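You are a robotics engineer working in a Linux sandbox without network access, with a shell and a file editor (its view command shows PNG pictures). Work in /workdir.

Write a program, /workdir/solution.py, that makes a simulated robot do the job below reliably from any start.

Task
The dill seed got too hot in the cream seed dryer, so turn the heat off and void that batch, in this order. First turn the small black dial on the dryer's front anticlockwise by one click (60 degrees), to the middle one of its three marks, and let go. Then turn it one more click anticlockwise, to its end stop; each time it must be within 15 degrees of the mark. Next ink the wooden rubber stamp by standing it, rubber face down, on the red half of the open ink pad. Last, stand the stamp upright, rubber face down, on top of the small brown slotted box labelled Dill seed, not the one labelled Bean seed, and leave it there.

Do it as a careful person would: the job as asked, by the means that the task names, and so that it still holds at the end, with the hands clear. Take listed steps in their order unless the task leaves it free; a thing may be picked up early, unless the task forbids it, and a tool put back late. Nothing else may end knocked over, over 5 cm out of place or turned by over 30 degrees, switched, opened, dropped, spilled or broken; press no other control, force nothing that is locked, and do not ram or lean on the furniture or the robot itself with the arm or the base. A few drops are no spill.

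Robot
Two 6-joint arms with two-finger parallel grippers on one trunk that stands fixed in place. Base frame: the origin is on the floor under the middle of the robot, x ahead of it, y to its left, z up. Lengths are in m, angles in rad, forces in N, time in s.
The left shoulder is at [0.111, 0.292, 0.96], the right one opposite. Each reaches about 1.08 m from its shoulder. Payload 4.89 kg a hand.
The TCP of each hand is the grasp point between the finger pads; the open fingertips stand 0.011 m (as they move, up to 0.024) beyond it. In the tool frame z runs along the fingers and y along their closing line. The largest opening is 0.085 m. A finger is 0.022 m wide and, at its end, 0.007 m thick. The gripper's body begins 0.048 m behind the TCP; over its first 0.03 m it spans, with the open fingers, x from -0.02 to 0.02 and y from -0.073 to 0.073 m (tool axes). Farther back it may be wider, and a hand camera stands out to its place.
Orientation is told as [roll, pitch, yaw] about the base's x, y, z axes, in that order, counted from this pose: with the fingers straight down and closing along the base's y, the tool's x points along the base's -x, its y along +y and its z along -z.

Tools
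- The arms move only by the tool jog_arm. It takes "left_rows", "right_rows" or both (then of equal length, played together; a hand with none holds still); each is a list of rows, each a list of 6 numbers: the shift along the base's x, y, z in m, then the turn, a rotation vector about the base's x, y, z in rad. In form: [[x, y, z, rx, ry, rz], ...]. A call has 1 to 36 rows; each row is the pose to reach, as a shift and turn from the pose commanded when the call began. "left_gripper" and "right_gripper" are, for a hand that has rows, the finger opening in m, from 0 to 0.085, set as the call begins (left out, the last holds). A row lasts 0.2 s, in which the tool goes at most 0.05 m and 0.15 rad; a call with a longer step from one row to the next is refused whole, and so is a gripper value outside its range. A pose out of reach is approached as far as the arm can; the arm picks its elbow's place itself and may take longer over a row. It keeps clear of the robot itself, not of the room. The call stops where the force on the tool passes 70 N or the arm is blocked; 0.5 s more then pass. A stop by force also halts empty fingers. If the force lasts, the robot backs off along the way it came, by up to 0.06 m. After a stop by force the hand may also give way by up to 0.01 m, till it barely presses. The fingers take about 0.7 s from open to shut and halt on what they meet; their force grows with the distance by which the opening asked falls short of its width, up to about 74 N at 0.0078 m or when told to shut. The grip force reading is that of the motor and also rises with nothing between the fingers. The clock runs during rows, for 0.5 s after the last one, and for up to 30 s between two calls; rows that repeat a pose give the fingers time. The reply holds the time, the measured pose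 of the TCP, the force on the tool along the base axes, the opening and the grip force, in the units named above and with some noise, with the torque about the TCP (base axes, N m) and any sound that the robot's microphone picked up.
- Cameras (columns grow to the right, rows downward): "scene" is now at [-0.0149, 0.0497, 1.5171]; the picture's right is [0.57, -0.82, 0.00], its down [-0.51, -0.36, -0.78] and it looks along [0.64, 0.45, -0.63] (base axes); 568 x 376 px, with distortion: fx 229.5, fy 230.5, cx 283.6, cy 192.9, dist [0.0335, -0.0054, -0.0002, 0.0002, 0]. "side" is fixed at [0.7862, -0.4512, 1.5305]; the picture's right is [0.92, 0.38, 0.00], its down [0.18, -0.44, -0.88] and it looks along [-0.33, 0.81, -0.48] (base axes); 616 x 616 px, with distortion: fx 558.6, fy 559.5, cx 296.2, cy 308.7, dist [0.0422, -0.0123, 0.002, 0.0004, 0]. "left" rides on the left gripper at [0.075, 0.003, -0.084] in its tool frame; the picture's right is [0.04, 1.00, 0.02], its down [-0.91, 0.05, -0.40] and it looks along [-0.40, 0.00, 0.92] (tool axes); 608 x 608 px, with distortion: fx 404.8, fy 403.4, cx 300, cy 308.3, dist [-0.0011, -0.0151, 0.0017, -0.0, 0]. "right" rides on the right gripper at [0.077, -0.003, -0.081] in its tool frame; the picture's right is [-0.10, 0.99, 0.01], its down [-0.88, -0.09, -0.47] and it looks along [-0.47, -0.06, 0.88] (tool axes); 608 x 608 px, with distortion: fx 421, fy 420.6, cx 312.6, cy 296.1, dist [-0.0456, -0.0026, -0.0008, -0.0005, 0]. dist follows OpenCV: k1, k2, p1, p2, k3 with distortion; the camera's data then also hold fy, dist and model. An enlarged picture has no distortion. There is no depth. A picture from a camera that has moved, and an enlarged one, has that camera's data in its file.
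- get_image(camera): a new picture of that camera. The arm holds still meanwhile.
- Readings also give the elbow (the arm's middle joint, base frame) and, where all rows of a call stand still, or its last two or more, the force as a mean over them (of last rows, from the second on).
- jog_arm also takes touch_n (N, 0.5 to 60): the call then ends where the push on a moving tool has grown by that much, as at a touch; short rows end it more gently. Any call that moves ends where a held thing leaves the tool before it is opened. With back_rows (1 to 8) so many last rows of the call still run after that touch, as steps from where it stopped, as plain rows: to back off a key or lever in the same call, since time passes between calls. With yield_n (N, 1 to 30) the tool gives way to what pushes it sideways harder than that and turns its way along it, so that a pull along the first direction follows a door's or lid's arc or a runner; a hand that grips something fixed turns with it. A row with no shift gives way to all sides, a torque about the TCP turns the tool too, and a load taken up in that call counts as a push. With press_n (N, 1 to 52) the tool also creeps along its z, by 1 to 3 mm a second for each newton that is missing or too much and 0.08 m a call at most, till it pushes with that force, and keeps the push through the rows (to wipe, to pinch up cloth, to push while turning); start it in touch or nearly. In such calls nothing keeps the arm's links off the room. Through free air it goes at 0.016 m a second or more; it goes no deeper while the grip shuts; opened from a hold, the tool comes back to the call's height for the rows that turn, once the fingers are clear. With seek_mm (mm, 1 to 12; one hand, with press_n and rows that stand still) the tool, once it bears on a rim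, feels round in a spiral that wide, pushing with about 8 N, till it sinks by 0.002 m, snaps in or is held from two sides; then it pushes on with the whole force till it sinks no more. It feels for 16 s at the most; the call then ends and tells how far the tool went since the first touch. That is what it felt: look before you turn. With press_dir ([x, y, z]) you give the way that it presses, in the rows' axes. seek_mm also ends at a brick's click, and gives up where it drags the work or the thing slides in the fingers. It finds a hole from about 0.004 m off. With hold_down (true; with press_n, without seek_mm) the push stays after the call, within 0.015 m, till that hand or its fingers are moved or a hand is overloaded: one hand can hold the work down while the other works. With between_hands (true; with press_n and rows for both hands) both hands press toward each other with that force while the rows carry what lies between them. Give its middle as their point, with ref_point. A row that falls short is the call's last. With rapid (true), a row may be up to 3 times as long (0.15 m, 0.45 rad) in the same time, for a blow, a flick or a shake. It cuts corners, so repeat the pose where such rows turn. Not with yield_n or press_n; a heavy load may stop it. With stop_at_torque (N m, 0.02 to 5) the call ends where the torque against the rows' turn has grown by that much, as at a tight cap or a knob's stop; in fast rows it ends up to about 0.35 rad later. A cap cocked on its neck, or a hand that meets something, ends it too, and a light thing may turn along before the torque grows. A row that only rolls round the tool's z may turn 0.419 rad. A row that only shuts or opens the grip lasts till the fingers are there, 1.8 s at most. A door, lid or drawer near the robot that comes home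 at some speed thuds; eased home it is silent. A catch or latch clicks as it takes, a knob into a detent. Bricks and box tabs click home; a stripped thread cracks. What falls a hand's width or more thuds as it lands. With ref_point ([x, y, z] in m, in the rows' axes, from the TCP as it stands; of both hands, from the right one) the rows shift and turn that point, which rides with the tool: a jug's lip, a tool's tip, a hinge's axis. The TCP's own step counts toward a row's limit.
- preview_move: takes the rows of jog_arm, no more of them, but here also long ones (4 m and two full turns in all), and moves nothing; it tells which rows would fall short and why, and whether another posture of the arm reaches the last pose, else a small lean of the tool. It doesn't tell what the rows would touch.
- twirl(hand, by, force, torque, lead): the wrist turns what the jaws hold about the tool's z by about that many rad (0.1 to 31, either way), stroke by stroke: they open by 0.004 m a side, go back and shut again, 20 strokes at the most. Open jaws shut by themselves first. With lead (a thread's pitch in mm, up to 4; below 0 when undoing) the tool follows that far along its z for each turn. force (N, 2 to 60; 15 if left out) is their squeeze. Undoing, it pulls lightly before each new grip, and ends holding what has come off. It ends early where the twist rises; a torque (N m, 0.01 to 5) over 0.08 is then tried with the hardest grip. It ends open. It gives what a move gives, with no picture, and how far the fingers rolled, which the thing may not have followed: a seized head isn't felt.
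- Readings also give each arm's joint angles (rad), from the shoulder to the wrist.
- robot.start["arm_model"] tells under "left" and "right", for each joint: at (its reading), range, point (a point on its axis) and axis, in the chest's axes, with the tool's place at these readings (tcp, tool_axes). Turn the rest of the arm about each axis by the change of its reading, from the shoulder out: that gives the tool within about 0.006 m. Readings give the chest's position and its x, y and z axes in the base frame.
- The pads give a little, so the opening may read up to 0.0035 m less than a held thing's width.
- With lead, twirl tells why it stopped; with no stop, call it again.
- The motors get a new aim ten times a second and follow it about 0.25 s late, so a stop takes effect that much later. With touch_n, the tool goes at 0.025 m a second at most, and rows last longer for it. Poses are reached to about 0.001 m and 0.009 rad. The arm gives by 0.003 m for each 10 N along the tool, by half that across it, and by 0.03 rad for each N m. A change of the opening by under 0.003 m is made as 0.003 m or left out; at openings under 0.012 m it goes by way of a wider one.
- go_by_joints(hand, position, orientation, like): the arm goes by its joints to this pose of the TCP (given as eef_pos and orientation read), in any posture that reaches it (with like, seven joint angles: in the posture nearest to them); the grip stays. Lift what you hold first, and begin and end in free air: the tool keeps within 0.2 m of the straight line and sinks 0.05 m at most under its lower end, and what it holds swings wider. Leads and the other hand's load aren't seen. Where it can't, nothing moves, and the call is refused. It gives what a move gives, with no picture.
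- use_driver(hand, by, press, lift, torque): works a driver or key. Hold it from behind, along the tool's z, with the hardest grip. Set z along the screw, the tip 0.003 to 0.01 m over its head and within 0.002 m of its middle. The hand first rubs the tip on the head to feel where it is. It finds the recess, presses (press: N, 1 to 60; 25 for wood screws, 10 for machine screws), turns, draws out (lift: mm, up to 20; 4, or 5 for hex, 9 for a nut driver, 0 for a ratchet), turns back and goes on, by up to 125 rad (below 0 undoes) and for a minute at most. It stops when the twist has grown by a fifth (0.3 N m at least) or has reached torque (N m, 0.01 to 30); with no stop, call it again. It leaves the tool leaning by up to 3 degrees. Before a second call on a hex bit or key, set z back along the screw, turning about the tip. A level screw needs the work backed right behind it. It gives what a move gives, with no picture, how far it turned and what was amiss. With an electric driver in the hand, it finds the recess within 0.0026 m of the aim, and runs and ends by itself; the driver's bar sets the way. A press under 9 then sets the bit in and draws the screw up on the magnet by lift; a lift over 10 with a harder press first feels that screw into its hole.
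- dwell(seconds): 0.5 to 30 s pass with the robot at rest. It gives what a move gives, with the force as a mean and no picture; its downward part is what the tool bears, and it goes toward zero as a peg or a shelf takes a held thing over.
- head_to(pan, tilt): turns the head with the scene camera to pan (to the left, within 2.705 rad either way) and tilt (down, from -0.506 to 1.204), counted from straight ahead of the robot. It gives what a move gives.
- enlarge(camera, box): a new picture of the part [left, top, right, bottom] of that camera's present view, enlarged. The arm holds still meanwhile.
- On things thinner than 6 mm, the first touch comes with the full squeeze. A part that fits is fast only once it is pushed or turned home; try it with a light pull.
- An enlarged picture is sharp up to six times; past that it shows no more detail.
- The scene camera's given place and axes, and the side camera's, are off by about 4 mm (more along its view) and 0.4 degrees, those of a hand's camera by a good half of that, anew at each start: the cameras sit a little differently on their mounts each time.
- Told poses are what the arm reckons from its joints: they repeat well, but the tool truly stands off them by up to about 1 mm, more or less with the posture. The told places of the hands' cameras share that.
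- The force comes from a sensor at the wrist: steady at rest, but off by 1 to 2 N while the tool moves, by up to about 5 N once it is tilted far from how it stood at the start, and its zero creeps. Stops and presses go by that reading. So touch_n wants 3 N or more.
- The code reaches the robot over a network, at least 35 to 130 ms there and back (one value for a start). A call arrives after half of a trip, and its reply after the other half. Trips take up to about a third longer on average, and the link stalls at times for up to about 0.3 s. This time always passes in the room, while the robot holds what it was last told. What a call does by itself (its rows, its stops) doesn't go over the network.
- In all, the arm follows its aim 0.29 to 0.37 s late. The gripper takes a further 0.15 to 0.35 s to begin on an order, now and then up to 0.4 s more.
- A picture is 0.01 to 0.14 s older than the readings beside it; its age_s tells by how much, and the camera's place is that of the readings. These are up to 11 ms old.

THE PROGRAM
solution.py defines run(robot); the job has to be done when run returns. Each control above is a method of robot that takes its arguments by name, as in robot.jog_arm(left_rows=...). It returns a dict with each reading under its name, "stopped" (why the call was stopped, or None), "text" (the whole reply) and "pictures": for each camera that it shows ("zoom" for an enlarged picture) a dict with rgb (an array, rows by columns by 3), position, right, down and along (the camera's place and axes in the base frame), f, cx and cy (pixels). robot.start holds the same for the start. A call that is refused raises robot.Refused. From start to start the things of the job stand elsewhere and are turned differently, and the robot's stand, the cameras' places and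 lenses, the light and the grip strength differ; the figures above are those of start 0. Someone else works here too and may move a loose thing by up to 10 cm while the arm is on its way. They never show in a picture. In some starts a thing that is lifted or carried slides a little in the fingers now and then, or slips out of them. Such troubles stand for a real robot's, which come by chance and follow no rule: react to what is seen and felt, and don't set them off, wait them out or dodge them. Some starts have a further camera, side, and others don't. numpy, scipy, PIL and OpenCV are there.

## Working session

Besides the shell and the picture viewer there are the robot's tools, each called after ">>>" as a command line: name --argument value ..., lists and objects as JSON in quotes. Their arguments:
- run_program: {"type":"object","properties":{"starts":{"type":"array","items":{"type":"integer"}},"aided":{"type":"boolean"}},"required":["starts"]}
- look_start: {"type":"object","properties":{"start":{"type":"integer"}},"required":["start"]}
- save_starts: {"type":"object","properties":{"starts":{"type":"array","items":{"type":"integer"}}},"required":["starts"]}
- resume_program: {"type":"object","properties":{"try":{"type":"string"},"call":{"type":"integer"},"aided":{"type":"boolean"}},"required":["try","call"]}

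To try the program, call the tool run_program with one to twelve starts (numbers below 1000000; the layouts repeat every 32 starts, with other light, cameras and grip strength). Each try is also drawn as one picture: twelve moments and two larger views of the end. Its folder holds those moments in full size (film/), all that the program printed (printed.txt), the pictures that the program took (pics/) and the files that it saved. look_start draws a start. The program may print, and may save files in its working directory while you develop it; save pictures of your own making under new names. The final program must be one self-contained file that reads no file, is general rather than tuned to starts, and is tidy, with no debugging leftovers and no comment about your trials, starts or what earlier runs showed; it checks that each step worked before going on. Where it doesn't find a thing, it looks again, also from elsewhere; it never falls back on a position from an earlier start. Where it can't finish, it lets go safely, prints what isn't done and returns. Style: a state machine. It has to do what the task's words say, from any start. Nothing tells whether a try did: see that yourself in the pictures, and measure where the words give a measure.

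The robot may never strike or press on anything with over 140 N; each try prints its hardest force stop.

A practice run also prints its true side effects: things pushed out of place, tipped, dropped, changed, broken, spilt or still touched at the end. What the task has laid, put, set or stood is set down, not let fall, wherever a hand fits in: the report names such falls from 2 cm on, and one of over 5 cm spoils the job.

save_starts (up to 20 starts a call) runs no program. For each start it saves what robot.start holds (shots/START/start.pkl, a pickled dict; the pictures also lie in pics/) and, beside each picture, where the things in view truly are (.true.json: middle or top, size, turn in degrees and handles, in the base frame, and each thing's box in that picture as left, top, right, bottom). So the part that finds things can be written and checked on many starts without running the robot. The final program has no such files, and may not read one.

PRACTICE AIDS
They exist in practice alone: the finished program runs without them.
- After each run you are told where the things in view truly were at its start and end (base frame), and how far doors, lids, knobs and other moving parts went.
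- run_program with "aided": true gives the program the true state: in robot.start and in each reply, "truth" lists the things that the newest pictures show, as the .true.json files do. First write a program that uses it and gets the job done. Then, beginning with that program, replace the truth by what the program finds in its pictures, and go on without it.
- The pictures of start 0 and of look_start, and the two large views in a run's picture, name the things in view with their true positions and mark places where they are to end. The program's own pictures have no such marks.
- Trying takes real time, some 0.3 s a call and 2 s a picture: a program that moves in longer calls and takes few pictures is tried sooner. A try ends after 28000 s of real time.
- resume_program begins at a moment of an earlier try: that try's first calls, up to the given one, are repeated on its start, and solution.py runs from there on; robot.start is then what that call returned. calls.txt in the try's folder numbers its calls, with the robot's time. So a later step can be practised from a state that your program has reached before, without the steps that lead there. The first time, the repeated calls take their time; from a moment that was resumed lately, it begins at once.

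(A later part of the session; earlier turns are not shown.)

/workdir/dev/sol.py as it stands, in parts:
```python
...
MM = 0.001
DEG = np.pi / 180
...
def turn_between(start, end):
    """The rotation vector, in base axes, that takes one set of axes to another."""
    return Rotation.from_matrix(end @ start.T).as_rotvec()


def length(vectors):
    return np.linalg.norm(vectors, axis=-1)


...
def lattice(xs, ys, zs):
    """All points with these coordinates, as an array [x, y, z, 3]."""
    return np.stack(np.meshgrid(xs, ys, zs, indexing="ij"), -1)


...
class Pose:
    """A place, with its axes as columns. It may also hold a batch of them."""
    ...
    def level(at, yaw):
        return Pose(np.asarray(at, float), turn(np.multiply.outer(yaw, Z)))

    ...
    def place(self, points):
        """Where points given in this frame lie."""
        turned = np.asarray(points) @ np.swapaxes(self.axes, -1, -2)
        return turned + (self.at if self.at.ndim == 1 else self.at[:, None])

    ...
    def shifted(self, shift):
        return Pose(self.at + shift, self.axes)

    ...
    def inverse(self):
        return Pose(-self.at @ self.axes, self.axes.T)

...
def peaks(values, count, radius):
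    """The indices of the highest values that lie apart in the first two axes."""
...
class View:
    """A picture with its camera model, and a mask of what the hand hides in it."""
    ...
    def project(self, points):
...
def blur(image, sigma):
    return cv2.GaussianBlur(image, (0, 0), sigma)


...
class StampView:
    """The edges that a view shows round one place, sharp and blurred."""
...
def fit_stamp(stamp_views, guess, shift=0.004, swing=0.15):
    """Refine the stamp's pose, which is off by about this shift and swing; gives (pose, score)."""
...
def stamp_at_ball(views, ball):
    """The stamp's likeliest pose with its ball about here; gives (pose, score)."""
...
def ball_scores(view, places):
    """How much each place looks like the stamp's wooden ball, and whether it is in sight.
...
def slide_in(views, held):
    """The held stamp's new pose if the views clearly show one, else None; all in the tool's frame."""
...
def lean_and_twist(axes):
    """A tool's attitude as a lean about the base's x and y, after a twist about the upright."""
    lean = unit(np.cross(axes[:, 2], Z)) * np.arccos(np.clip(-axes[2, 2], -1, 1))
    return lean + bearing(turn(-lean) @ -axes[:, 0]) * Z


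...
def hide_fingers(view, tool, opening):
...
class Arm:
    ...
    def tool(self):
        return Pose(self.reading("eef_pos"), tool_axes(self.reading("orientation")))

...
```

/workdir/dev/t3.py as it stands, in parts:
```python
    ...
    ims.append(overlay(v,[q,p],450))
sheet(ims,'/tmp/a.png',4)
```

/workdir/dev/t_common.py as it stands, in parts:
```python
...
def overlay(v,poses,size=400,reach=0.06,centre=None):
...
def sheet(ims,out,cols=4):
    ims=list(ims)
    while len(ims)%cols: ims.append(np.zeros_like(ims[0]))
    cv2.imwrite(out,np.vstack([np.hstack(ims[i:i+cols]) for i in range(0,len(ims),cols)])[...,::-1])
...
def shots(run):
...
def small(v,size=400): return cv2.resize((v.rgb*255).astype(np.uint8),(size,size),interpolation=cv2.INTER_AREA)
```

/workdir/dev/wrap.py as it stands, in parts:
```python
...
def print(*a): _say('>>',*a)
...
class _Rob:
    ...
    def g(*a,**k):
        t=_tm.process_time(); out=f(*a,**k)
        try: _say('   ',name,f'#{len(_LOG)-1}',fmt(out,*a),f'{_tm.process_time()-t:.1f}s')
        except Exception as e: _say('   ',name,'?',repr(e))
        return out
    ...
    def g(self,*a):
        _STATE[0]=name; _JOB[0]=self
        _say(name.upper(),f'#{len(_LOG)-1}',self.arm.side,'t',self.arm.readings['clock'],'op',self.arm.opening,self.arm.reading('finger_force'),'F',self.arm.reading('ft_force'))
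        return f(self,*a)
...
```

>>> run_program --starts '[84,116,148,59,91,97,107,112,113,124]'

```text
start 84: the program ran to its end; ended at 285 s after 111 calls; force stops 0; side effects: none; picture: runs/017_start84/film.png
truly, at the start (base frame, m): seed dryer heat dial middle [0.654, 0.491, 1.119], turned to 60.0 degrees (shut -60.0, open 60.0); rubber stamp middle [0.613, -0.091, 0.906], turned -71.0 degrees; ink pad top [0.695, -0.257, 0.881], turned 53.0 degrees; seed drying box middle [0.709, 0.027, 0.882], turned 36.0 degrees
truly, at the end (base frame, m): seed dryer heat dial middle [0.654, 0.491, 1.119], turned to -59.9 degrees (shut -60.0, open 60.0); rubber stamp middle [0.709, 0.028, 0.936], turned -143.0 degrees; ink pad top [0.695, -0.257, 0.881], turned 53.0 degrees; seed drying box middle [0.709, 0.027, 0.882], turned 36.0 degrees; seed dryer start key middle [0.684, 0.289, 1.119], slid to -0.0 (shut 0.0, open 0.003)
truly, parts that move: seed dryer heat dial turns from -60 (shut) to 60 (open) degrees: 60 at the start, -59.9 to 60 on the way, -59.9 at the end; seed dryer start key slides from 0 (shut) to 3 (open) mm: -0 at the start, -0 to -0 on the way, -0 at the end; seed dryer door turns from 0 (shut) to 100 (open) degrees: 0 at the start, 0 to 0 on the way, 0 at the end; disc polisher start key slides from 0 (shut) to 3 (open) mm: -0 at the start, -0 to -0 on the way, -0 at the end; disc polisher lid turns from 0 (shut) to 95 (open) degrees: -0 at the start, -0 to -0 on the way, -0 at the end; tape eraser erase key slides from 0 (shut) to 3 (open) mm: -0 at the start, -0 to -0 on the way, -0 at the end; badge press arm turns from 0 (shut) to 32 (open) degrees: -0 at the start, -0 to -0 on the way, -0 at the end
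The job is done. cpu 112

start 116: the program ran to its end; ended at 284 s after 114 calls; force stops 0; side effects: none; picture: runs/017_start116/film.png
truly, at the start (base frame, m): seed dryer heat dial middle [0.654, 0.491, 1.119], turned to 60.0 degrees (shut -60.0, open 60.0); rubber stamp middle [0.613, -0.091, 0.906], turned -71.0 degrees; ink pad top [0.695, -0.257, 0.881], turned 53.0 degrees; seed drying box middle [0.709, 0.027, 0.882], turned 36.0 degrees; seed dryer start key middle [0.684, 0.289, 1.119], slid to -0.0 (shut 0.0, open 0.003)
truly, at the end (base frame, m): seed dryer heat dial middle [0.654, 0.491, 1.119], turned to -60.0 degrees (shut -60.0, open 60.0); rubber stamp middle [0.709, 0.026, 0.936], turned -143.0 degrees; ink pad top [0.695, -0.257, 0.881], turned 53.0 degrees; seed drying box middle [0.709, 0.027, 0.882], turned 36.0 degrees; seed dryer start key middle [0.684, 0.289, 1.119], slid to -0.0 (shut 0.0, open 0.003)
truly, parts that move: seed dryer heat dial turns from -60 (shut) to 60 (open) degrees: 60 at the start, -60 to 60 on the way, -60 at the end; seed dryer start key slides from 0 (shut) to 3 (open) mm: -0 at the start, -0 to -0 on the way, -0 at the end; seed dryer door turns from 0 (shut) to 100 (open) degrees: 0 at the start, 0 to 0 on the way, 0 at the end; disc polisher start key slides from 0 (shut) to 3 (open) mm: -0 at the start, -0 to -0 on the way, -0 at the end; disc polisher lid turns from 0 (shut) to 95 (open) degrees: -0 at the start, -0 to -0 on the way, -0 at the end; tape eraser erase key slides from 0 (shut) to 3 (open) mm: -0 at the start, -0 to -0 on the way, -0 at the end; badge press arm turns from 0 (shut) to 32 (open) degrees: -0 at the start, -0 to -0 on the way, -0 at the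 end
The job is done. cpu 113

start 148: the program ran to its end; ended at 354 s after 149 calls; force stops 0; side effects: none; picture: runs/017_start148/film.png
truly, at the start (base frame, m): seed dryer heat dial middle [0.654, 0.492, 1.119], turned to 60.0 degrees (shut -60.0, open 60.0); rubber stamp middle [0.613, -0.091, 0.906], turned -71.0 degrees; ink pad top [0.695, -0.257, 0.881], turned 53.0 degrees; seed drying box middle [0.709, 0.027, 0.882], turned 36.0 degrees; seed dryer start key middle [0.684, 0.289, 1.119], slid to -0.0 (shut 0.0, open 0.003)
truly, at the end (base frame, m): seed dryer heat dial middle [0.654, 0.492, 1.119], turned to -59.9 degrees (shut -60.0, open 60.0); rubber stamp middle [0.708, 0.028, 0.936], turned -142.0 degrees; ink pad top [0.695, -0.257, 0.881], turned 53.0 degrees; seed drying box middle [0.709, 0.027, 0.882], turned 36.0 degrees; seed dryer start key middle [0.684, 0.289, 1.119], slid to -0.0 (shut 0.0, open 0.003)
truly, parts that move: seed dryer heat dial turns from -60 (shut) to 60 (open) degrees: 60 at the start, -59.9 to 60 on the way, -59.9 at the end; seed dryer start key slides from 0 (shut) to 3 (open) mm: -0 at the start, -0 to -0 on the way, -0 at the end; seed dryer door turns from 0 (shut) to 100 (open) degrees: 0 at the start, 0 to 0 on the way, 0 at the end; disc polisher start key slides from 0 (shut) to 3 (open) mm: -0 at the start, -0 to -0 on the way, -0 at the end; disc polisher lid turns from 0 (shut) to 95 (open) degrees: -0 at the start, -0 to -0 on the way, -0 at the end; tape eraser erase key slides from 0 (shut) to 3 (open) mm: -0 at the start, -0 to -0 on the way, -0 at the end; badge press arm turns from 0 (shut) to 32 (open) degrees: -0 at the start, -0 to -0 on the way, -0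 at the end
Setback in CHECK_STAMP: the stamp is not where it was last seen
The job is done. cpu 154

start 59: the program ran to its end; ended at 245 s after 103 calls; force stops 0; side effects: none; picture: runs/017_start59/film.png
truly, at the start (base frame, m): seed dryer heat dial middle [0.265, 0.779, 1.119], turned to 60.0 degrees (shut -60.0, open 60.0); rubber stamp middle [0.609, 0.349, 0.906], turned 56.0 degrees; ink pad top [0.685, 0.22, 0.881], turned 116.0 degrees; seed drying box middle [0.523, 0.388, 0.882], turned 23.0 degrees; seed dryer start key middle [0.406, 0.63, 1.119], slid to -0.0 (shut 0.0, open 0.003)
truly, at the end (base frame, m): seed dryer heat dial middle [0.265, 0.779, 1.119], turned to -60.0 degrees (shut -60.0, open 60.0); rubber stamp middle [0.524, 0.388, 0.936], turned -155.0 degrees; ink pad top [0.685, 0.22, 0.881], turned 116.0 degrees; seed drying box middle [0.523, 0.388, 0.882], turned 23.0 degrees; seed dryer start key middle [0.406, 0.63, 1.119], slid to -0.0 (shut 0.0, open 0.003); seed dryer door middle [0.348, 0.709, 0.979], turned to 0.0 degrees (shut 0.0, open 100.0); seed dryer middle [0.448, 0.801, 1.009], turned -48.0 degrees; seed drying box middle [0.425, 0.486, 0.882], turned -48.0 degrees
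truly, parts that move: seed dryer heat dial turns from -60 (shut) to 60 (open) degrees: 60 at the start, -60 to 60 on the way, -60 at the end; seed dryer start key slides from 0 (shut) to 3 (open) mm: -0 at the start, -0 to -0 on the way, -0 at the end; seed dryer door turns from 0 (shut) to 100 (open) degrees: 0 at the start, 0 to 0 on the way, 0 at the end; disc polisher start key slides from 0 (shut) to 3 (open) mm: -0 at the start, -0 to -0 on the way, -0 at the end; disc polisher lid turns from 0 (shut) to 95 (open) degrees: -0 at the start, -0 to -0 on the way, -0 at the end; tape eraser erase key slides from 0 (shut) to 3 (open) mm: -0 at the start, -0 to -0 on the way, -0 at the end; badge press arm turns from 0 (shut) to 32 (open) degrees: -0 at the start, -0 to -0 on the way, -0 at the end
The job is done. cpu 93

start 91: the program ran to its end; ended at 283 s after 109 calls; force stops 0; side effects: none; picture: runs/017_start91/film.png
truly, at the start (base frame, m): seed dryer heat dial middle [0.265, 0.779, 1.119], turned to 60.0 degrees (shut -60.0, open 60.0); rubber stamp middle [0.609, 0.349, 0.906], turned 56.0 degrees; ink pad top [0.685, 0.22, 0.881], turned 116.0 degrees; seed drying box middle [0.523, 0.388, 0.882], turned 23.0 degrees; seed dryer start key middle [0.406, 0.63, 1.119], slid to -0.0 (shut 0.0, open 0.003); seed drying box middle [0.425, 0.486, 0.882], turned -48.0 degrees; seed dryer door middle [0.348, 0.709, 0.979], turned to 0.0 degrees (shut 0.0, open 100.0); disc polisher start key middle [0.651, 0.486, 0.909], slid to -0.0 (shut 0.0, open 0.003); seed dryer middle [0.448, 0.801, 1.009], turned -48.0 degrees
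truly, at the end (base frame, m): seed dryer heat dial middle [0.265, 0.779, 1.119], turned to -59.9 degrees (shut -60.0, open 60.0); rubber stamp middle [0.522, 0.388, 0.936], turned -157.0 degrees; ink pad top [0.685, 0.22, 0.881], turned 116.0 degrees; seed drying box middle [0.523, 0.388, 0.882], turned 23.0 degrees; seed dryer start key middle [0.406, 0.63, 1.119], slid to -0.0 (shut 0.0, open 0.003); seed dryer door middle [0.348, 0.709, 0.979], turned to 0.0 degrees (shut 0.0, open 100.0); seed dryer middle [0.448, 0.801, 1.009], turned -48.0 degrees; seed drying box middle [0.425, 0.486, 0.882], turned -48.0 degrees
truly, parts that move: seed dryer heat dial turns from -60 (shut) to 60 (open) degrees: 60 at the start, -59.9 to 60 on the way, -59.9 at the end; seed dryer start key slides from 0 (shut) to 3 (open) mm: -0 at the start, -0 to -0 on the way, -0 at the end; seed dryer door turns from 0 (shut) to 100 (open) degrees: 0 at the start, 0 to 0 on the way, 0 at the end; disc polisher start key slides from 0 (shut) to 3 (open) mm: -0 at the start, -0 to -0 on the way, -0 at the end; disc polisher lid turns from 0 (shut) to 95 (open) degrees: -0 at the start, -0 to -0 on the way, -0 at the end; tape eraser erase key slides from 0 (shut) to 3 (open) mm: -0 at the start, -0 to -0 on the way, -0 at the end; badge press arm turns from 0 (shut) to 32 (open) degrees: -0 at the start, -0 to -0 on the way, -0 at the end
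The job is done. cpu 95

start 97: the program ran to its end; ended at 275 s after 115 calls; force stops 0; side effects: none; picture: runs/017_start97/film.png
truly, at the start (base frame, m): seed dryer heat dial middle [0.702, 0.489, 1.119], turned to 60.0 degrees (shut -60.0, open 60.0); rubber stamp middle [0.724, 0.007, 0.906], turned -166.0 degrees; ink pad top [0.685, -0.184, 0.881], turned -74.0 degrees; seed drying box middle [0.649, 0.275, 0.882], turned 30.0 degrees; seed dryer start key middle [0.732, 0.286, 1.119], slid to -0.0 (shut 0.0, open 0.003)
truly, at the end (base frame, m): seed dryer heat dial middle [0.702, 0.489, 1.119], turned to -60.0 degrees (shut -60.0, open 60.0); rubber stamp middle [0.649, 0.274, 0.936], turned 29.0 degrees; ink pad top [0.685, -0.184, 0.881], turned -74.0 degrees; seed drying box middle [0.649, 0.275, 0.882], turned 30.0 degrees
truly, parts that move: seed dryer heat dial turns from -60 (shut) to 60 (open) degrees: 60 at the start, -60 to 60 on the way, -60 at the end; seed dryer start key slides from 0 (shut) to 3 (open) mm: -0 at the start, -0 to -0 on the way, -0 at the end; seed dryer door turns from 0 (shut) to 100 (open) degrees: 0 at the start, 0 to 0 on the way, 0 at the end; disc polisher start key slides from 0 (shut) to 3 (open) mm: -0 at the start, -0 to -0 on the way, -0 at the end; disc polisher lid turns from 0 (shut) to 95 (open) degrees: -0 at the start, -0 to -0 on the way, -0 at the end; tape eraser erase key slides from 0 (shut) to 3 (open) mm: -0 at the start, -0 to -0 on the way, -0 at the end
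The job is done. cpu 84

start 107: the program ran to its end; ended at 260 s after 113 calls; force stops 0; side effects: none; picture: runs/017_start107/film.png
truly, at the start (base frame, m): seed dryer heat dial middle [0.73, 0.426, 1.121], turned to 60.0 degrees (shut -60.0, open 60.0); rubber stamp middle [0.736, -0.155, 0.908], turned -8.0 degrees; ink pad top [0.71, -0.347, 0.883], turned 30.0 degrees; seed drying box middle [0.681, -0.032, 0.884], turned 103.0 degrees
truly, at the end (base frame, m): seed dryer heat dial middle [0.73, 0.426, 1.121], turned to -60.0 degrees (shut -60.0, open 60.0); rubber stamp middle [0.673, -0.028, 0.938], turned 100.0 degrees; ink pad top [0.71, -0.347, 0.883], turned 30.0 degrees; seed drying box middle [0.681, -0.031, 0.884], turned 103.0 degrees
truly, parts that move: seed dryer heat dial turns from -60 (shut) to 60 (open) degrees: 60 at the start, -60 to 60 on the way, -60 at the end; seed dryer start key slides from 0 (shut) to 3 (open) mm: -0 at the start, -0 to -0 on the way, -0 at the end; seed dryer door turns from 0 (shut) to 100 (open) degrees: 0 at the start, 0 to 0 on the way, 0 at the end; disc polisher start key slides from 0 (shut) to 3 (open) mm: -0 at the start, -0 to -0 on the way, -0 at the end; disc polisher lid turns from 0 (shut) to 95 (open) degrees: -0 at the start, -0 to -0 on the way, -0 at the end; tape eraser erase key slides from 0 (shut) to 3 (open) mm: -0 at the start, -0 to -0 on the way, -0 at the end; badge press arm turns from 0 (shut) to 32 (open) degrees: -0 at the start, -0 to -0 on the way, -0 at the end
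The stamp has slid in the fingers.
The job is done. cpu 86

start 112: the program ran to its end; ended at 241 s after 105 calls; force stops 0; side effects: none; picture: runs/017_start112/film.png
truly, at the start (base frame, m): seed dryer heat dial middle [0.252, 0.777, 1.108], turned to 60.0 degrees (shut -60.0, open 60.0); rubber stamp middle [0.631, 0.35, 0.895], turned 35.0 degrees; ink pad top [0.677, 0.177, 0.87], turned 41.0 degrees; seed drying box middle [0.546, 0.41, 0.871], turned -73.0 degrees; seed dryer start key middle [0.395, 0.63, 1.108], slid to -0.0 (shut 0.0, open 0.003)
truly, at the end (base frame, m): seed dryer heat dial middle [0.252, 0.777, 1.108], turned to -59.7 degrees (shut -60.0, open 60.0); rubber stamp middle [0.546, 0.41, 0.925], turned 106.0 degrees; ink pad top [0.677, 0.177, 0.87], turned 41.0 degrees; seed drying box middle [0.547, 0.411, 0.871], turned -74.0 degrees; seed dryer start key middle [0.395, 0.63, 1.108], slid to -0.0 (shut 0.0, open 0.003); seed dryer door middle [0.336, 0.708, 0.968], turned to 0.0 degrees (shut 0.0, open 100.0); seed dryer middle [0.434, 0.802, 0.998], turned -47.0 degrees; seed drying box middle [0.416, 0.486, 0.871], turned -47.0 degrees
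truly, parts that move: seed dryer heat dial turns from -60 (shut) to 60 (open) degrees: 60 at the start, -59.7 to 60 on the way, -59.7 at the end; seed dryer start key slides from 0 (shut) to 3 (open) mm: -0 at the start, -0 to -0 on the way, -0 at the end; seed dryer door turns from 0 (shut) to 100 (open) degrees: 0 at the start, 0 to 0 on the way, 0 at the end; disc polisher start key slides from 0 (shut) to 3 (open) mm: -0 at the start, -0 to -0 on the way, -0 at the end; disc polisher lid turns from 0 (shut) to 95 (open) degrees: -0 at the start, -0 to -0 on the way, -0 at the end; tape eraser erase key slides from 0 (shut) to 3 (open) mm: -0 at the start, -0 to -0 on the way, -0 at the end; badge press arm turns from 0 (shut) to 32 (open) degrees: -0 at the start, -0 to -0 on the way, -0 at the end
The job is done. cpu 79

start 113: the program ran to its end; ended at 244 s after 105 calls; force stops 0; side effects: none; picture: runs/017_start113/film.png
truly, at the start (base frame, m): seed dryer heat dial middle [0.388, 0.773, 1.105], turned to 60.0 degrees (shut -60.0, open 60.0); rubber stamp middle [0.662, 0.263, 0.892], turned 115.0 degrees; ink pad top [0.8, 0.178, 0.867], turned -60.0 degrees; seed drying box middle [0.608, 0.392, 0.868], turned -137.0 degrees; seed dryer start key middle [0.523, 0.618, 1.105], slid to -0.0 (shut 0.0, open 0.003); flashlight middle [0.433, 0.635, 0.958], turned 39.0 degrees; seed dryer door middle [0.468, 0.7, 0.966], turned to 0.0 degrees (shut 0.0, open 100.0)
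truly, at the end (base frame, m): seed dryer heat dial middle [0.388, 0.773, 1.105], turned to -59.6 degrees (shut -60.0, open 60.0); rubber stamp middle [0.606, 0.392, 0.922], turned 43.0 degrees; ink pad top [0.801, 0.178, 0.867], turned -60.0 degrees; seed drying box middle [0.608, 0.392, 0.868], turned -137.0 degrees; seed dryer start key middle [0.523, 0.618, 1.105], slid to -0.0 (shut 0.0, open 0.003); flashlight middle [0.433, 0.635, 0.958], turned 39.0 degrees; seed dryer door middle [0.468, 0.7, 0.966], turned to 0.0 degrees (shut 0.0, open 100.0); seed dryer middle [0.571, 0.788, 0.996], turned -51.0 degrees
truly, parts that move: seed dryer heat dial turns from -60 (shut) to 60 (open) degrees: 60 at the start, -59.6 to 60 on the way, -59.6 at the end; seed dryer start key slides from 0 (shut) to 3 (open) mm: -0 at the start, -0 to -0 on the way, -0 at the end; seed dryer door turns from 0 (shut) to 100 (open) degrees: 0 at the start, 0 to 0 on the way, 0 at the end; disc polisher start key slides from 0 (shut) to 3 (open) mm: -0 at the start, -0 to -0 on the way, -0 at the end; disc polisher lid turns from 0 (shut) to 95 (open) degrees: -0 at the start, -0 to -0 on the way, -0 at the end; tape eraser erase key slides from 0 (shut) to 3 (open) mm: -0 at the start, -0 to -0 on the way, -0 at the end; badge press arm turns from 0 (shut) to 32 (open) degrees: -0 at the start, -0 to -0 on the way, -0 at the end
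The job is done. cpu 78

start 124: the program ran to its end; ended at 242 s after 105 calls; force stops 0; side effects: none; picture: runs/017_start124/film.png
truly, at the start (base frame, m): seed dryer heat dial middle [0.714, 0.431, 1.105], turned to 60.0 degrees (shut -60.0, open 60.0); rubber stamp middle [0.687, -0.144, 0.892], turned 103.0 degrees; ink pad top [0.623, -0.299, 0.867], turned -47.0 degrees; seed drying box middle [0.597, -0.103, 0.868], turned -23.0 degrees; seed dryer start key middle [0.721, 0.226, 1.105], slid to -0.0 (shut 0.0, open 0.003)
truly, at the end (base frame, m): seed dryer heat dial middle [0.714, 0.431, 1.105], turned to -59.9 degrees (shut -60.0, open 60.0); rubber stamp middle [0.597, -0.103, 0.922], turned 157.0 degrees; ink pad top [0.623, -0.299, 0.867], turned -46.0 degrees; seed drying box middle [0.599, -0.103, 0.868], turned -23.0 degrees
truly, parts that move: seed dryer heat dial turns from -60 (shut) to 60 (open) degrees: 60 at the start, -59.9 to 60 on the way, -59.9 at the end; seed dryer start key slides from 0 (shut) to 3 (open) mm: -0 at the start, -0 to -0 on the way, -0 at the end; seed dryer door turns from 0 (shut) to 100 (open) degrees: 0 at the start, 0 to 0 on the way, 0 at the end; disc polisher start key slides from 0 (shut) to 3 (open) mm: -0 at the start, -0 to -0 on the way, -0 at the end; disc polisher lid turns from 0 (shut) to 95 (open) degrees: -0 at the start, -0 to -0 on the way, -0 at the end; tape eraser erase key slides from 0 (shut) to 3 (open) mm: -0 at the start, -0 to -0 on the way, -0 at the end; badge press arm turns from 0 (shut) to 32 (open) degrees: -0 at the start, -0 to -0 on the way, -0 at the end
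The job is done. cpu 88
```

```bash
cd /workdir; grep -H find_bystanders runs/017_*/trace.txt; echo; cat runs/017_start148/trace.txt | cut -c1-170 | sed -n '18,200p'
```

```text
runs/017_start107/trace.txt:    find_bystanders #51 (9, [[-138, -248, 0, -52, -136, 125], [-78, -1004, 0, 14, -948, 125], [-84, -1004, 0, 8, -942, 240]]) 2.2s
runs/017_start112/trace.txt:    find_bystanders #49 (8, [[-172, -952, 0, -76, -872, 125]]) 2.0s
runs/017_start113/trace.txt:    find_bystanders #47 (7, [[-80, -172, 0, -42, -134, 240]]) 1.6s
runs/017_start116/trace.txt:    find_bystanders #54 (9, [[-8, -634, 0, 60, -558, 125], [-30, -632, 0, 64, -568, 240]]) 2.1s
runs/017_start124/trace.txt:    find_bystanders #49 (8, [[-126, -206, 0, -72, -138, 125], [-130, -200, 0, -86, -154, 240], [-40, -300, 0, -10, -268, 240]]) 1.9s
runs/017_start148/trace.txt:    find_bystanders #51 (9, [[4, -633, 0, 60, -557, 125], [-18, -629, 0, 70, -567, 240]]) 2.3s
runs/017_start148/trace.txt:    find_bystanders #110 (9, [[0, -634, 0, 60, -566, 125], [-18, -630, 0, 68, -568, 240]]) 2.1s
runs/017_start59/trace.txt:    find_bystanders #49 (8, []) 1.9s
runs/017_start84/trace.txt:    find_bystanders #51 (9, [[-8, -635, 0, 60, -555, 125], [-26, -631, 0, 74, -561, 240]]) 2.3s
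runs/017_start91/trace.txt:    find_bystanders #55 (8, []) 1.8s
runs/017_start97/trace.txt:    find_bystanders #53 (9, [[-92, -50, 0, -42, -16, 125]]) 2.3s

    read_dial #25 (-62, 0.92, None) 0.3s
>> Done: turn the dial to its end stop.
SURVEY_BENCH #27 left t 56.4 op 0.0851 0.0 F [-0.1 -0.1  0. ]
    camera_offset #29 ([0.2, -1.0, 2.9], 0.87) 0.7s
    find_stamp #33 (0.52, 'at [0.613, -0.092, 0.927] tilt 1 yaw 110') 11.4s
    find_tops #33 ('pad', [(0.85, [0.694, -0.257, 0.881])]) 9.2s
    find_tops #33 ('box', [(0.95, [0.614, 0.159, 0.897]), (0.94, [0.707, 0.026, 0.897])]) 11.5s
SPOT_BYSTANDERS #33 right t 65.9 op 0.0851 0.0 F [0.3 0.  0.5]
    find_bystanders #51 (9, [[4, -633, 0, 60, -557, 125], [-18, -629, 0, 70, -567, 240]]) 2.3s
READ_LABELS #51 right t 111.4 op 0.0851 0.1 F [-0.2 -0.1  1.1]
    read_label #54 Bean 0.0s
    read_label #57 Dill 0.0s
CHECK_STAMP #57 right t 117.7 op 0.0851 0.1 F [-0.1 -0.3  1.2]
    find_stamp #63 (0.52, 'at [0.613, -0.092, 0.927] tilt 1 yaw 108') 15.4s
PICK_STAMP #63 right t 131.3 op 0.0851 0.0 F [-0.7  0.1  0.8]
    plan_pick #63 ('right', [0.0, 0.0, 33.0]) 0.5s
    stamp_in_place #65 (True, 0.49, 'at [0.613, -0.091, 0.927] tilt 1 yaw 109')
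    stamp_in_place #67 (True, 0.52, 'at [0.613, -0.091, 0.926] tilt 1 yaw 109')
CARRY_STAMP #68 right t 155.4 op 0.0311 48.2 F [ 0.  -0.1  2. ]
CHECK_LOAD #69 right t 160.4 op 0.0311 48.4 F [-0.6  0.3  0. ]
    slide_in #70 ('steady', 'at [0.647, -0.212, 0.974] tilt 0 yaw 69') 0.8s
CARRY_STAMP #70 right t 160.4 op 0.0311 48.4 F [-0.6  0.3  0. ]
CHECK_LOAD #71 right t 164.3 op 0.0311 48.4 F [-0.4 -0.3  0.4]
    slide_in #72 ('steady', 'at [0.693, -0.257, 0.975] tilt 0 yaw 54') 0.7s
FIND_TARGET #72 right t 164.3 op 0.0311 48.4 F [-0.4 -0.3  0.4]
    find_tops #73 ('pad', [(0.82, [0.694, -0.258, 0.881])]) 1.3s
    spot_target #73 (True, 0.82, [0.694, -0.258, 0.881])
STAND_STAMP #73 right t 164.3 op 0.0311 48.4 F [-0.4 -0.3  0.4]
   stop: stopped in row 27 (right hand): the force on the tool changed by as much as was asked; the
    find_tops #76 ('pad', [(0.79, [0.694, -0.258, 0.881])]) 1.3s
    spot_target #76 (True, 0.79, [0.694, -0.258, 0.881])
CHECK_STAMP #78 right t 179.3 op 0.0524 0.0 F [-0.3  0.   0.9]
    find_stamp #84 (0.32, 'at [0.683, -0.274, 0.897] tilt 45 yaw -117') 8.3s
>> Setback in CHECK_STAMP: the stamp is not where it was last seen
RECOVER #84 right t 186.3 op 0.0851 0.1 F [-0.6 -0.6  1.2]
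WITHDRAW #84 right t 186.3 op 0.0851 0.1 F [-0.6 -0.6  1.2]
SURVEY_BENCH #86 right t 199.4 op 0.0851 0.1 F [-0.3  0.6  0.1]
    find_stamp #92 (0.52, 'at [0.697, -0.259, 0.939] tilt 1 yaw 56') 17.1s
    find_tops #92 ('pad', [(0.73, [0.693, -0.258, 0.881])]) 9.4s
    find_tops #92 ('box', [(0.95, [0.615, 0.159, 0.897]), (0.94, [0.707, 0.026, 0.897])]) 11.4s
SPOT_BYSTANDERS #92 right t 208.3 op 0.0851 0.0 F [-0.1  0.   0.4]
    find_bystanders #110 (9, [[0, -634, 0, 60, -566, 125], [-18, -630, 0, 68, -568, 240]]) 2.1s
READ_LABELS #110 right t 253.4 op 0.0851 0.0 F [-0.5 -0.7  0.5]
    read_label #113 Bean 0.0s
    read_label #116 Dill 0.0s
CHECK_STAMP #116 right t 259.5 op 0.0851 0.2 F [-0.3  0.5  0.8]
    find_stamp #122 (0.54, 'at [0.695, -0.258, 0.94] tilt 1 yaw 52') 8.1s
    find_tops #122 ('pad', [(0.83, [0.694, -0.257, 0.881])]) 3.9s
    spot_target #122 (True, 0.83, [0.694, -0.257, 0.881])
>> Done: ink the stamp on the pad.
PICK_STAMP #122 right t 272.1 op 0.0851 0.1 F [-0.2 -0.7  0.2]
    plan_pick #122 ('right', [0.0, 0.0, 7.0]) 0.5s
    stamp_in_place #124 (True, 0.54, 'at [0.694, -0.258, 0.941] tilt 1 yaw 52')
    stamp_in_place #126 (True, 0.56, 'at [0.695, -0.258, 0.939] tilt 0 yaw 52')
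CARRY_STAMP #127 right t 293.1 op 0.0308 50.6 F [-0.2  0.5  1.6]
CHECK_LOAD #128 right t 297.0 op 0.0308 51.1 F [-0.1 -0.3  0.2]
    slide_in #129 ('steady', 'at [0.615, -0.211, 0.975] tilt 0 yaw 50') 0.8s
CARRY_STAMP #129 right t 297.0 op 0.0308 51.1 F [-0.1 -0.3  0.2]
CHECK_LOAD #130 right t 302.4 op 0.0308 50.9 F [-0.2  0.   0.1]
    slide_in #131 ('steady', 'at [0.569, -0.089, 0.975] tilt 0 yaw 42') 0.8s
CARRY_STAMP #131 right t 302.4 op 0.0308 50.9 F [-0.2  0.   0.1]
CHECK_LOAD #132 right t 307.5 op 0.0308 51.0 F [-0.6 -0.1  0.6]
    slide_in #133 ('steady', 'at [0.666, -0.007, 0.975] tilt 0 yaw 38') 0.8s
CARRY_STAMP #133 right t 307.5 op 0.0308 51.0 F [-0.6 -0.1  0.6]
CHECK_LOAD #134 right t 310.8 op 0.0308 50.8 F [-0.2 -0.7  0. ]
    slide_in #135 ('steady', 'at [0.707, 0.026, 0.975] tilt 0 yaw 37') 0.8s
FIND_TARGET #135 right t 310.8 op 0.0308 50.8 F [-0.2 -0.7  0. ]
    find_tops #136 ('box', [(0.86, [0.708, 0.027, 0.897])]) 1.7s
    spot_target #136 (True, 0.86, [0.708, 0.027, 0.897])
STAND_STAMP #136 right t 310.8 op 0.0308 50.8 F [-0.2 -0.7  0. ]
   stop: stopped in row 17 (right hand): the force on the tool changed by as much as was asked; the
    find_tops #139 ('box', [(0.85, [0.709, 0.026, 0.897])]) 1.6s
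    spot_target #139 (True, 0.85, [0.709, 0.026, 0.897])
CHECK_STAMP #141 right t 324.2 op 0.0521 0.0 F [ 0.2 -0.1  0.8]
    find_stamp #147 (0.51, 'at [0.708, 0.027, 0.957] tilt 2 yaw 36') 12.7s
    find_tops #147 ('box', [(0.94, [0.615, 0.159, 0.897]), (0.84, [0.708, 0.027, 0.897])]) 5.7s
    spot_target #147 (True, 0.84, [0.708, 0.027, 0.897])
>> Done: stand the stamp on the Dill seed box.
WITHDRAW #147 right t 329.5 op 0.0848 0.1 F [ 0.2 -0.7  0.3]
>> The job is done.
```

View /workdir/runs/017_start148/film.png

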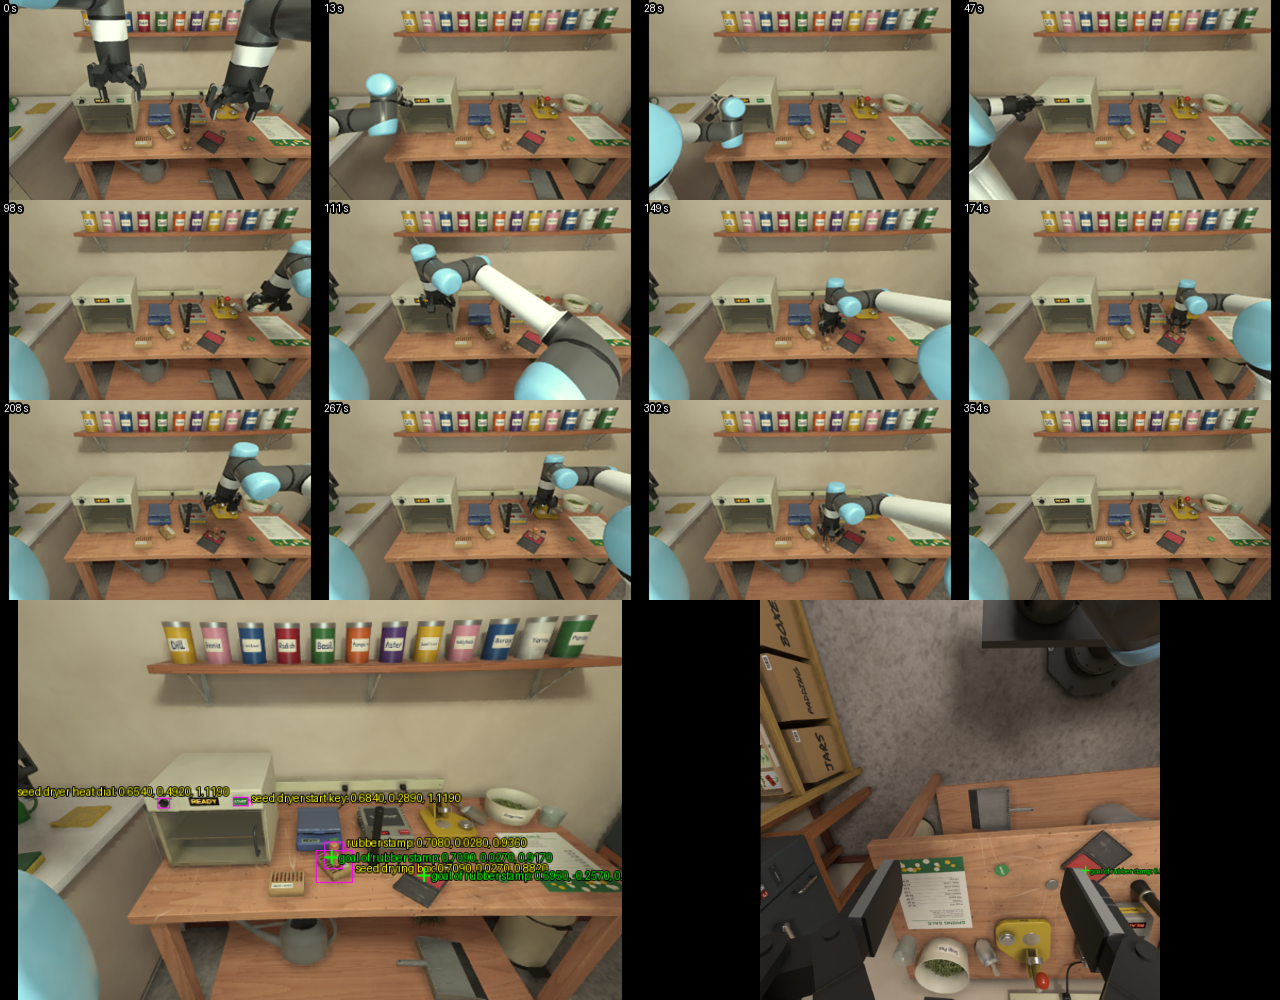

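```bash
cd /workdir/dev; cat > t_148.py <<'E'
from t_common import *
S=shots('017_start148')
ids=[i for i in S if 78<i<=84]; print(ids)
off=np.array([0.2,-1.0,2.9])*MM
vs=[]
for i in ids:
    v=View(S[i].pic); v.camera=v.camera.shifted(S[i].tool.axes@off); hide_fingers(v,S[i].tool,S[i].opening); vs.append(v)
    print(i,lean_and_twist(S[i].tool.axes)/DEG)
true=Pose.level([0.695,-0.258,0.940],52*DEG)
sheet([small(v,420) for v in vs]+[overlay(v,[true],420) for v in vs],'/tmp/a.png',3)
print(stamp_at_ball(vs,true.at)[1])
middle=Pose.level([0.694,-0.258,0.867],7*DEG); half=np.array([.14,.14])
places = middle.place(lattice(*(np.arange(-h, h, 0.002) for h in half), np.arange(0.012, 0.1, 0.004)))
each, in_sight = np.swapaxes([ball_scores(view, places) for view in vs], 0, 1)
scores = np.sort(each, 0)[-2] + each.sum(0) / (in_sight.sum(0) + 1)
np.set_printoptions(precision=3)
for ix in peaks(scores,8,8): print(places[ix],scores[ix],each[(slice(None),)+ix])
d=length(places-true.at); ix=np.unravel_index(d.argmin(),d.shape); print('true',scores[ix],each[(slice(None),)+ix])
for v in vs:
    p=v.project(true.at).astype(int); print(blur(v.rgb,6)[p[1],p[0]])
E
OMP_NUM_THREADS=1 python3 t_148.py
```

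```text
[80, 82, 84]
80 [-0.2 -0.   5.9]
82 [18.2 -2.9 32.5]
84 [  2.9 -24.9   6.2]
0.5524435863972091
[ 0.752 -0.334  0.879] 1.0934159 [0.837 0.601 0.529]
[ 0.737 -0.114  0.883] 0.7960541 [0.36  0.503 0.464]
[ 0.684 -0.271  0.891] 0.721937 [0.428 0.359 0.42 ]
[ 0.7   -0.257  0.935] 0.63787574 [0.566 0.072 0.383]
[ 0.811 -0.226  0.895] 0.55004865 [0.332 0.253 0.323]
[ 0.719 -0.247  0.879] 0.47737843 [0.393 0.082 0.287]
[ 0.827 -0.207  0.935] 0.4557165 [0.298 0.049 0.295]
[ 0.559 -0.158  0.903] 0.43232426 [ 0.294  0.286 -0.042]
true 0.6387662 [0.534 0.274 0.349]
[0.724 0.545 0.37 ]
[0.662 0.472 0.317]
[0.524 0.348 0.242]
```

View /tmp/a.png

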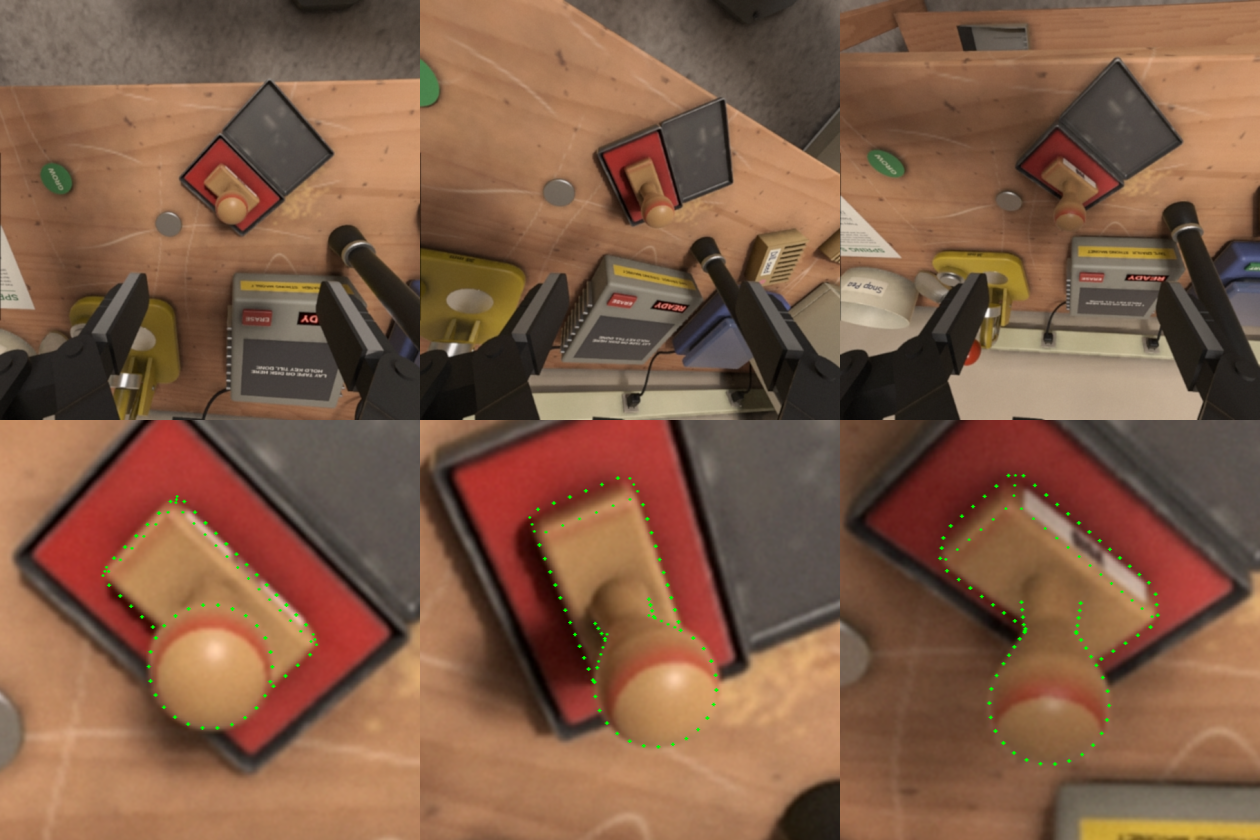

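```bash
cd /workdir; sed -n '/PICK_STAMP/,$p' runs/017_start107/trace.txt | cut -c1-170; echo; for f in runs/01[17]_*/trace.txt runs/009_*/trace.txt runs/010_*/trace.txt; do echo -n "$f "; grep "('pad'" $f | grep -o '(0\.[0-9]*,' | tr -d '(,' | tr '\n' ' '; echo; done
```

```text
PICK_STAMP #63 right t 127.9 op 0.0853 0.1 F [ 0.7 -0.2 -0.8]
    plan_pick #63 ('right', [0.0, -0.0, -23.0]) 0.6s
    stamp_in_place #65 (True, 0.63, 'at [0.735, -0.154, 0.931] tilt 4 yaw 172')
    stamp_in_place #67 (True, 0.6, 'at [0.734, -0.154, 0.932] tilt 1 yaw 174')
CARRY_STAMP #68 right t 141.5 op 0.0313 43.5 F [0.4 0.1 1.5]
CHECK_LOAD #69 right t 146.0 op 0.0313 43.6 F [ 0.  -0.1 -1. ]
    slide_in #70 ('steady', 'at [0.72, -0.265, 0.976] tilt 0 yaw -166') 0.8s
CARRY_STAMP #70 right t 146.0 op 0.0313 43.6 F [ 0.  -0.1 -1. ]
CHECK_LOAD #71 right t 150.0 op 0.0313 43.7 F [ 0.7  0.3 -0.8]
    slide_in #72 ('steady', 'at [0.708, -0.348, 0.976] tilt 0 yaw -150') 0.8s
FIND_TARGET #72 right t 150.0 op 0.0313 43.7 F [ 0.7  0.3 -0.8]
    find_tops #73 ('pad', [(0.83, [0.709, -0.347, 0.883])]) 1.4s
    spot_target #73 (True, 0.83, [0.71, -0.347, 0.883])
STAND_STAMP #73 right t 150.0 op 0.0313 43.7 F [ 0.7  0.3 -0.8]
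   stop: stopped in row 26 (right hand): the force on the tool changed by as much as was asked; the
    find_tops #76 ('pad', [(0.79, [0.709, -0.347, 0.883])]) 1.3s
    spot_target #76 (True, 0.79, [0.709, -0.347, 0.883])
CHECK_STAMP #78 right t 165.2 op 0.0515 0.0 F [ 0.8 -0.3 -0.3]
    find_stamp #84 (0.64, 'at [0.709, -0.346, 0.945] tilt 1 yaw 30') 7.9s
    find_tops #84 ('pad', [(0.8, [0.708, -0.347, 0.883])]) 3.8s
    spot_target #84 (True, 0.8, [0.709, -0.347, 0.883])
>> Done: ink the stamp on the pad.
PICK_STAMP #84 right t 172.8 op 0.0853 0.0 F [ 0.8 -0.1 -1.1]
    plan_pick #84 ('right', [0.0, -0.0, -30.0]) 0.5s
    stamp_in_place #86 (True, 0.64, 'at [0.709, -0.346, 0.946] tilt 2 yaw 30')
    stamp_in_place #88 (True, 0.62, 'at [0.709, -0.345, 0.945] tilt 3 yaw 30')
CARRY_STAMP #89 right t 195.0 op 0.0313 45.3 F [0.6 0.4 0. ]
CHECK_LOAD #90 right t 199.3 op 0.0313 44.8 F [ 0.2 -0.3 -0.9]
    slide_in #91 ('steady', 'at [0.699, -0.233, 0.977] tilt 0 yaw 56') 0.8s
CARRY_STAMP #91 right t 199.3 op 0.0313 44.8 F [ 0.2 -0.3 -0.9]
CHECK_LOAD #92 right t 204.6 op 0.0295 51.5 F [ 0.1 -0.2 -1.1]
    slide_in #93 ('SLID', 'at [0.698, -0.12, 0.984] tilt 18 yaw 87') 0.8s
    slide_in #95 ('SLID', 'at [0.698, -0.124, 0.98] tilt 18 yaw 65') 1.6s
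    slide_in #97 ('SLID', 'at [0.699, -0.115, 0.976] tilt 18 yaw 111') 2.2s
>> The stamp has slid in the fingers.
CARRY_STAMP #97 right t 212.7 op 0.0295 51.6 F [ 0.4  0.3 -0.8]
CHECK_LOAD #98 right t 218.2 op 0.0295 51.7 F [0.1 0.6 0. ]
    slide_in #99 ('steady', 'at [0.681, -0.032, 0.977] tilt 0 yaw 104') 0.7s
FIND_TARGET #99 right t 218.2 op 0.0295 51.7 F [0.1 0.6 0. ]
    find_tops #100 ('box', [(0.82, [0.681, -0.032, 0.899])]) 1.6s
    spot_target #100 (True, 0.82, [0.681, -0.032, 0.899])
STAND_STAMP #100 right t 218.2 op 0.0295 51.7 F [0.1 0.6 0. ]
   stop: stopped in row 20 (right hand): the force on the tool changed by as much as was asked; the
    find_tops #103 ('box', []) 1.6s
    spot_target #103 (True, 0.65, [0.679, -0.033, 0.899])
CHECK_STAMP #105 right t 232.4 op 0.0521 0.0 F [ 0.1  0.3 -0.1]
    find_stamp #111 (0.47, 'at [0.673, -0.028, 0.96] tilt 5 yaw 100') 7.4s
    find_tops #111 ('box', [(0.96, [0.663, 0.097, 0.899]), (0.84, [0.68, -0.032, 0.899])]) 5.5s
    spot_target #111 (True, 0.84, [0.68, -0.032, 0.899])
>> Done: stand the stamp on the Dill seed box.
WITHDRAW #111 right t 241.2 op 0.0853 0.1 F [ 1.1  0.3 -0.7]
>> The job is done.

runs/011_start64/trace.txt 0.92 0.92 0.72 0.78 
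runs/011_start67/trace.txt 0.91 0.91 0.77 0.81 0.79 0.8 
runs/011_start70/trace.txt 0.91 0.91 0.9 0.8 0.75 
runs/011_start74/trace.txt 0.91 0.91 0.91 0.79 0.76 0.78 
runs/011_start78/trace.txt 0.88 0.82 0.78 0.81 
runs/011_start79/trace.txt 0.84 0.84 0.78 
runs/017_start107/trace.txt 0.89 0.83 0.79 0.8 
runs/017_start112/trace.txt 0.93 0.82 0.77 0.78 
runs/017_start113/trace.txt 0.91 0.79 0.76 0.79 
runs/017_start116/trace.txt 0.87 0.83 0.79 0.83 
runs/017_start124/trace.txt 0.9 0.82 0.75 0.77 
runs/017_start148/trace.txt 0.85 0.82 0.79 0.73 0.83 
runs/017_start59/trace.txt 0.89 0.82 0.78 0.79 
runs/017_start84/trace.txt 0.86 0.8 0.77 0.81 
runs/017_start91/trace.txt 0.91 0.85 0.81 0.82 
runs/017_start97/trace.txt 0.9 0.81 0.78 0.73 
runs/009_start105/trace.txt 0.88 0.77 0.78 
runs/009_start17/trace.txt 0.91 0.79 0.78 
runs/009_start33/trace.txt 0.91 0.82 0.81 
runs/009_start4/trace.txt 0.87 0.81 0.81 
runs/009_start47/trace.txt 0.89 0.81 0.82 
runs/009_start48/trace.txt 
runs/009_start68/trace.txt 0.88 0.81 0.82 
runs/009_start71/trace.txt 0.89 0.82 0.82 
runs/009_start77/trace.txt 0.9 0.85 0.82 
runs/009_start83/trace.txt 0.92 0.81 0.8 
runs/010_start48/trace.txt 0.94 0.93 0.83 0.78 0.82 
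runs/010_start66/trace.txt 0.88 0.76 0.82 0.78 0.82 
runs/010_start69/trace.txt 0.91 0.9 0.79 0.81 0.79 
runs/010_start71/trace.txt 0.9 0.91 0.83 0.79 0.82 
runs/010_start72/trace.txt 0.89 0.91 0.81 0.72 0.8 
runs/010_start76/trace.txt 0.87 0.93 0.82 0.79 0.83 
```

```bash
cd /workdir/dev; grep camera_offset ../runs/017_start107/trace.txt; cat > t_107.py <<'E'
from t_common import *
import re
S=shots('017_start107')
off=np.array(eval(re.findall(r'camera_offset #\d+ \((\[.*?\])',open('../runs/017_start107/trace.txt').read())[-1]))*MM
def V(i):
    v=View(S[i].pic); v.camera=v.camera.shifted(S[i].tool.axes@off); hide_fingers(v,S[i].tool,S[i].opening); v.camera=S[i].tool.inverse()@v.camera; return v
held=S[88].tool.inverse()@Pose.level([0.709,-0.346,0.945],30*DEG)
slid=slide_in([V(93),V(95),V(97)],held)
print(held.at*1000,slid.at*1000,turn_between(held.axes,slid.axes)/DEG)
ims=[overlay(V(91),[held],420)]+[overlay(V(i),[slid],420) for i in(93,97,99,100,103)]
for i in (99,100,103):
    s=slide_in([V(i)],slid); f=fit_stamp([StampView(V(i),slid.at)],slid,0.003,0.04)[1]; g=fit_stamp([StampView(V(i),slid.at)],slid)
    print(i,S[i].opening,S[i].r['right_finger_force'],S[i].tool.at*1000,lean_and_twist(S[i].tool.axes)/DEG,f,g[1],turn_between(slid.axes,g[0].axes)/DEG,s and (s.at*1000,turn_between(slid.axes,s.axes)/DEG))
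sheet(ims,'/tmp/a.png',3)
E
OMP_NUM_THREADS=1 python3 t_107.py
```

```text
    camera_offset #4 ([0.6, -0.3, -3.7], 0.79) 0.8s
    camera_offset #29 ([0.2, 1.9, -2.7], 0.85) 0.8s
[0.1 0.2 8.5] [-7.  -5.4  8.5] [-17.2  -2.4  -5.2]
99 0.0295 51.7 [669.4 -31.9 984.9] [-13.3 -10.8  38.7] 0.34385714618321744 0.36834031405472967 [2.9 2.3 1. ] None
100 0.0295 51.7 [669.4 -31.9 984.9] [-13.3 -10.8  38.7] 0.37209209405723664 0.40342619482527414 [3.4 3.3 1.7] None
103 0.0295 51.5 [668.5 -31.6 959.8] [-13.9 -10.6  38.3] 0.3966387484980479 0.3998670179136873 [-0.9  0.5 -0.7] None
```

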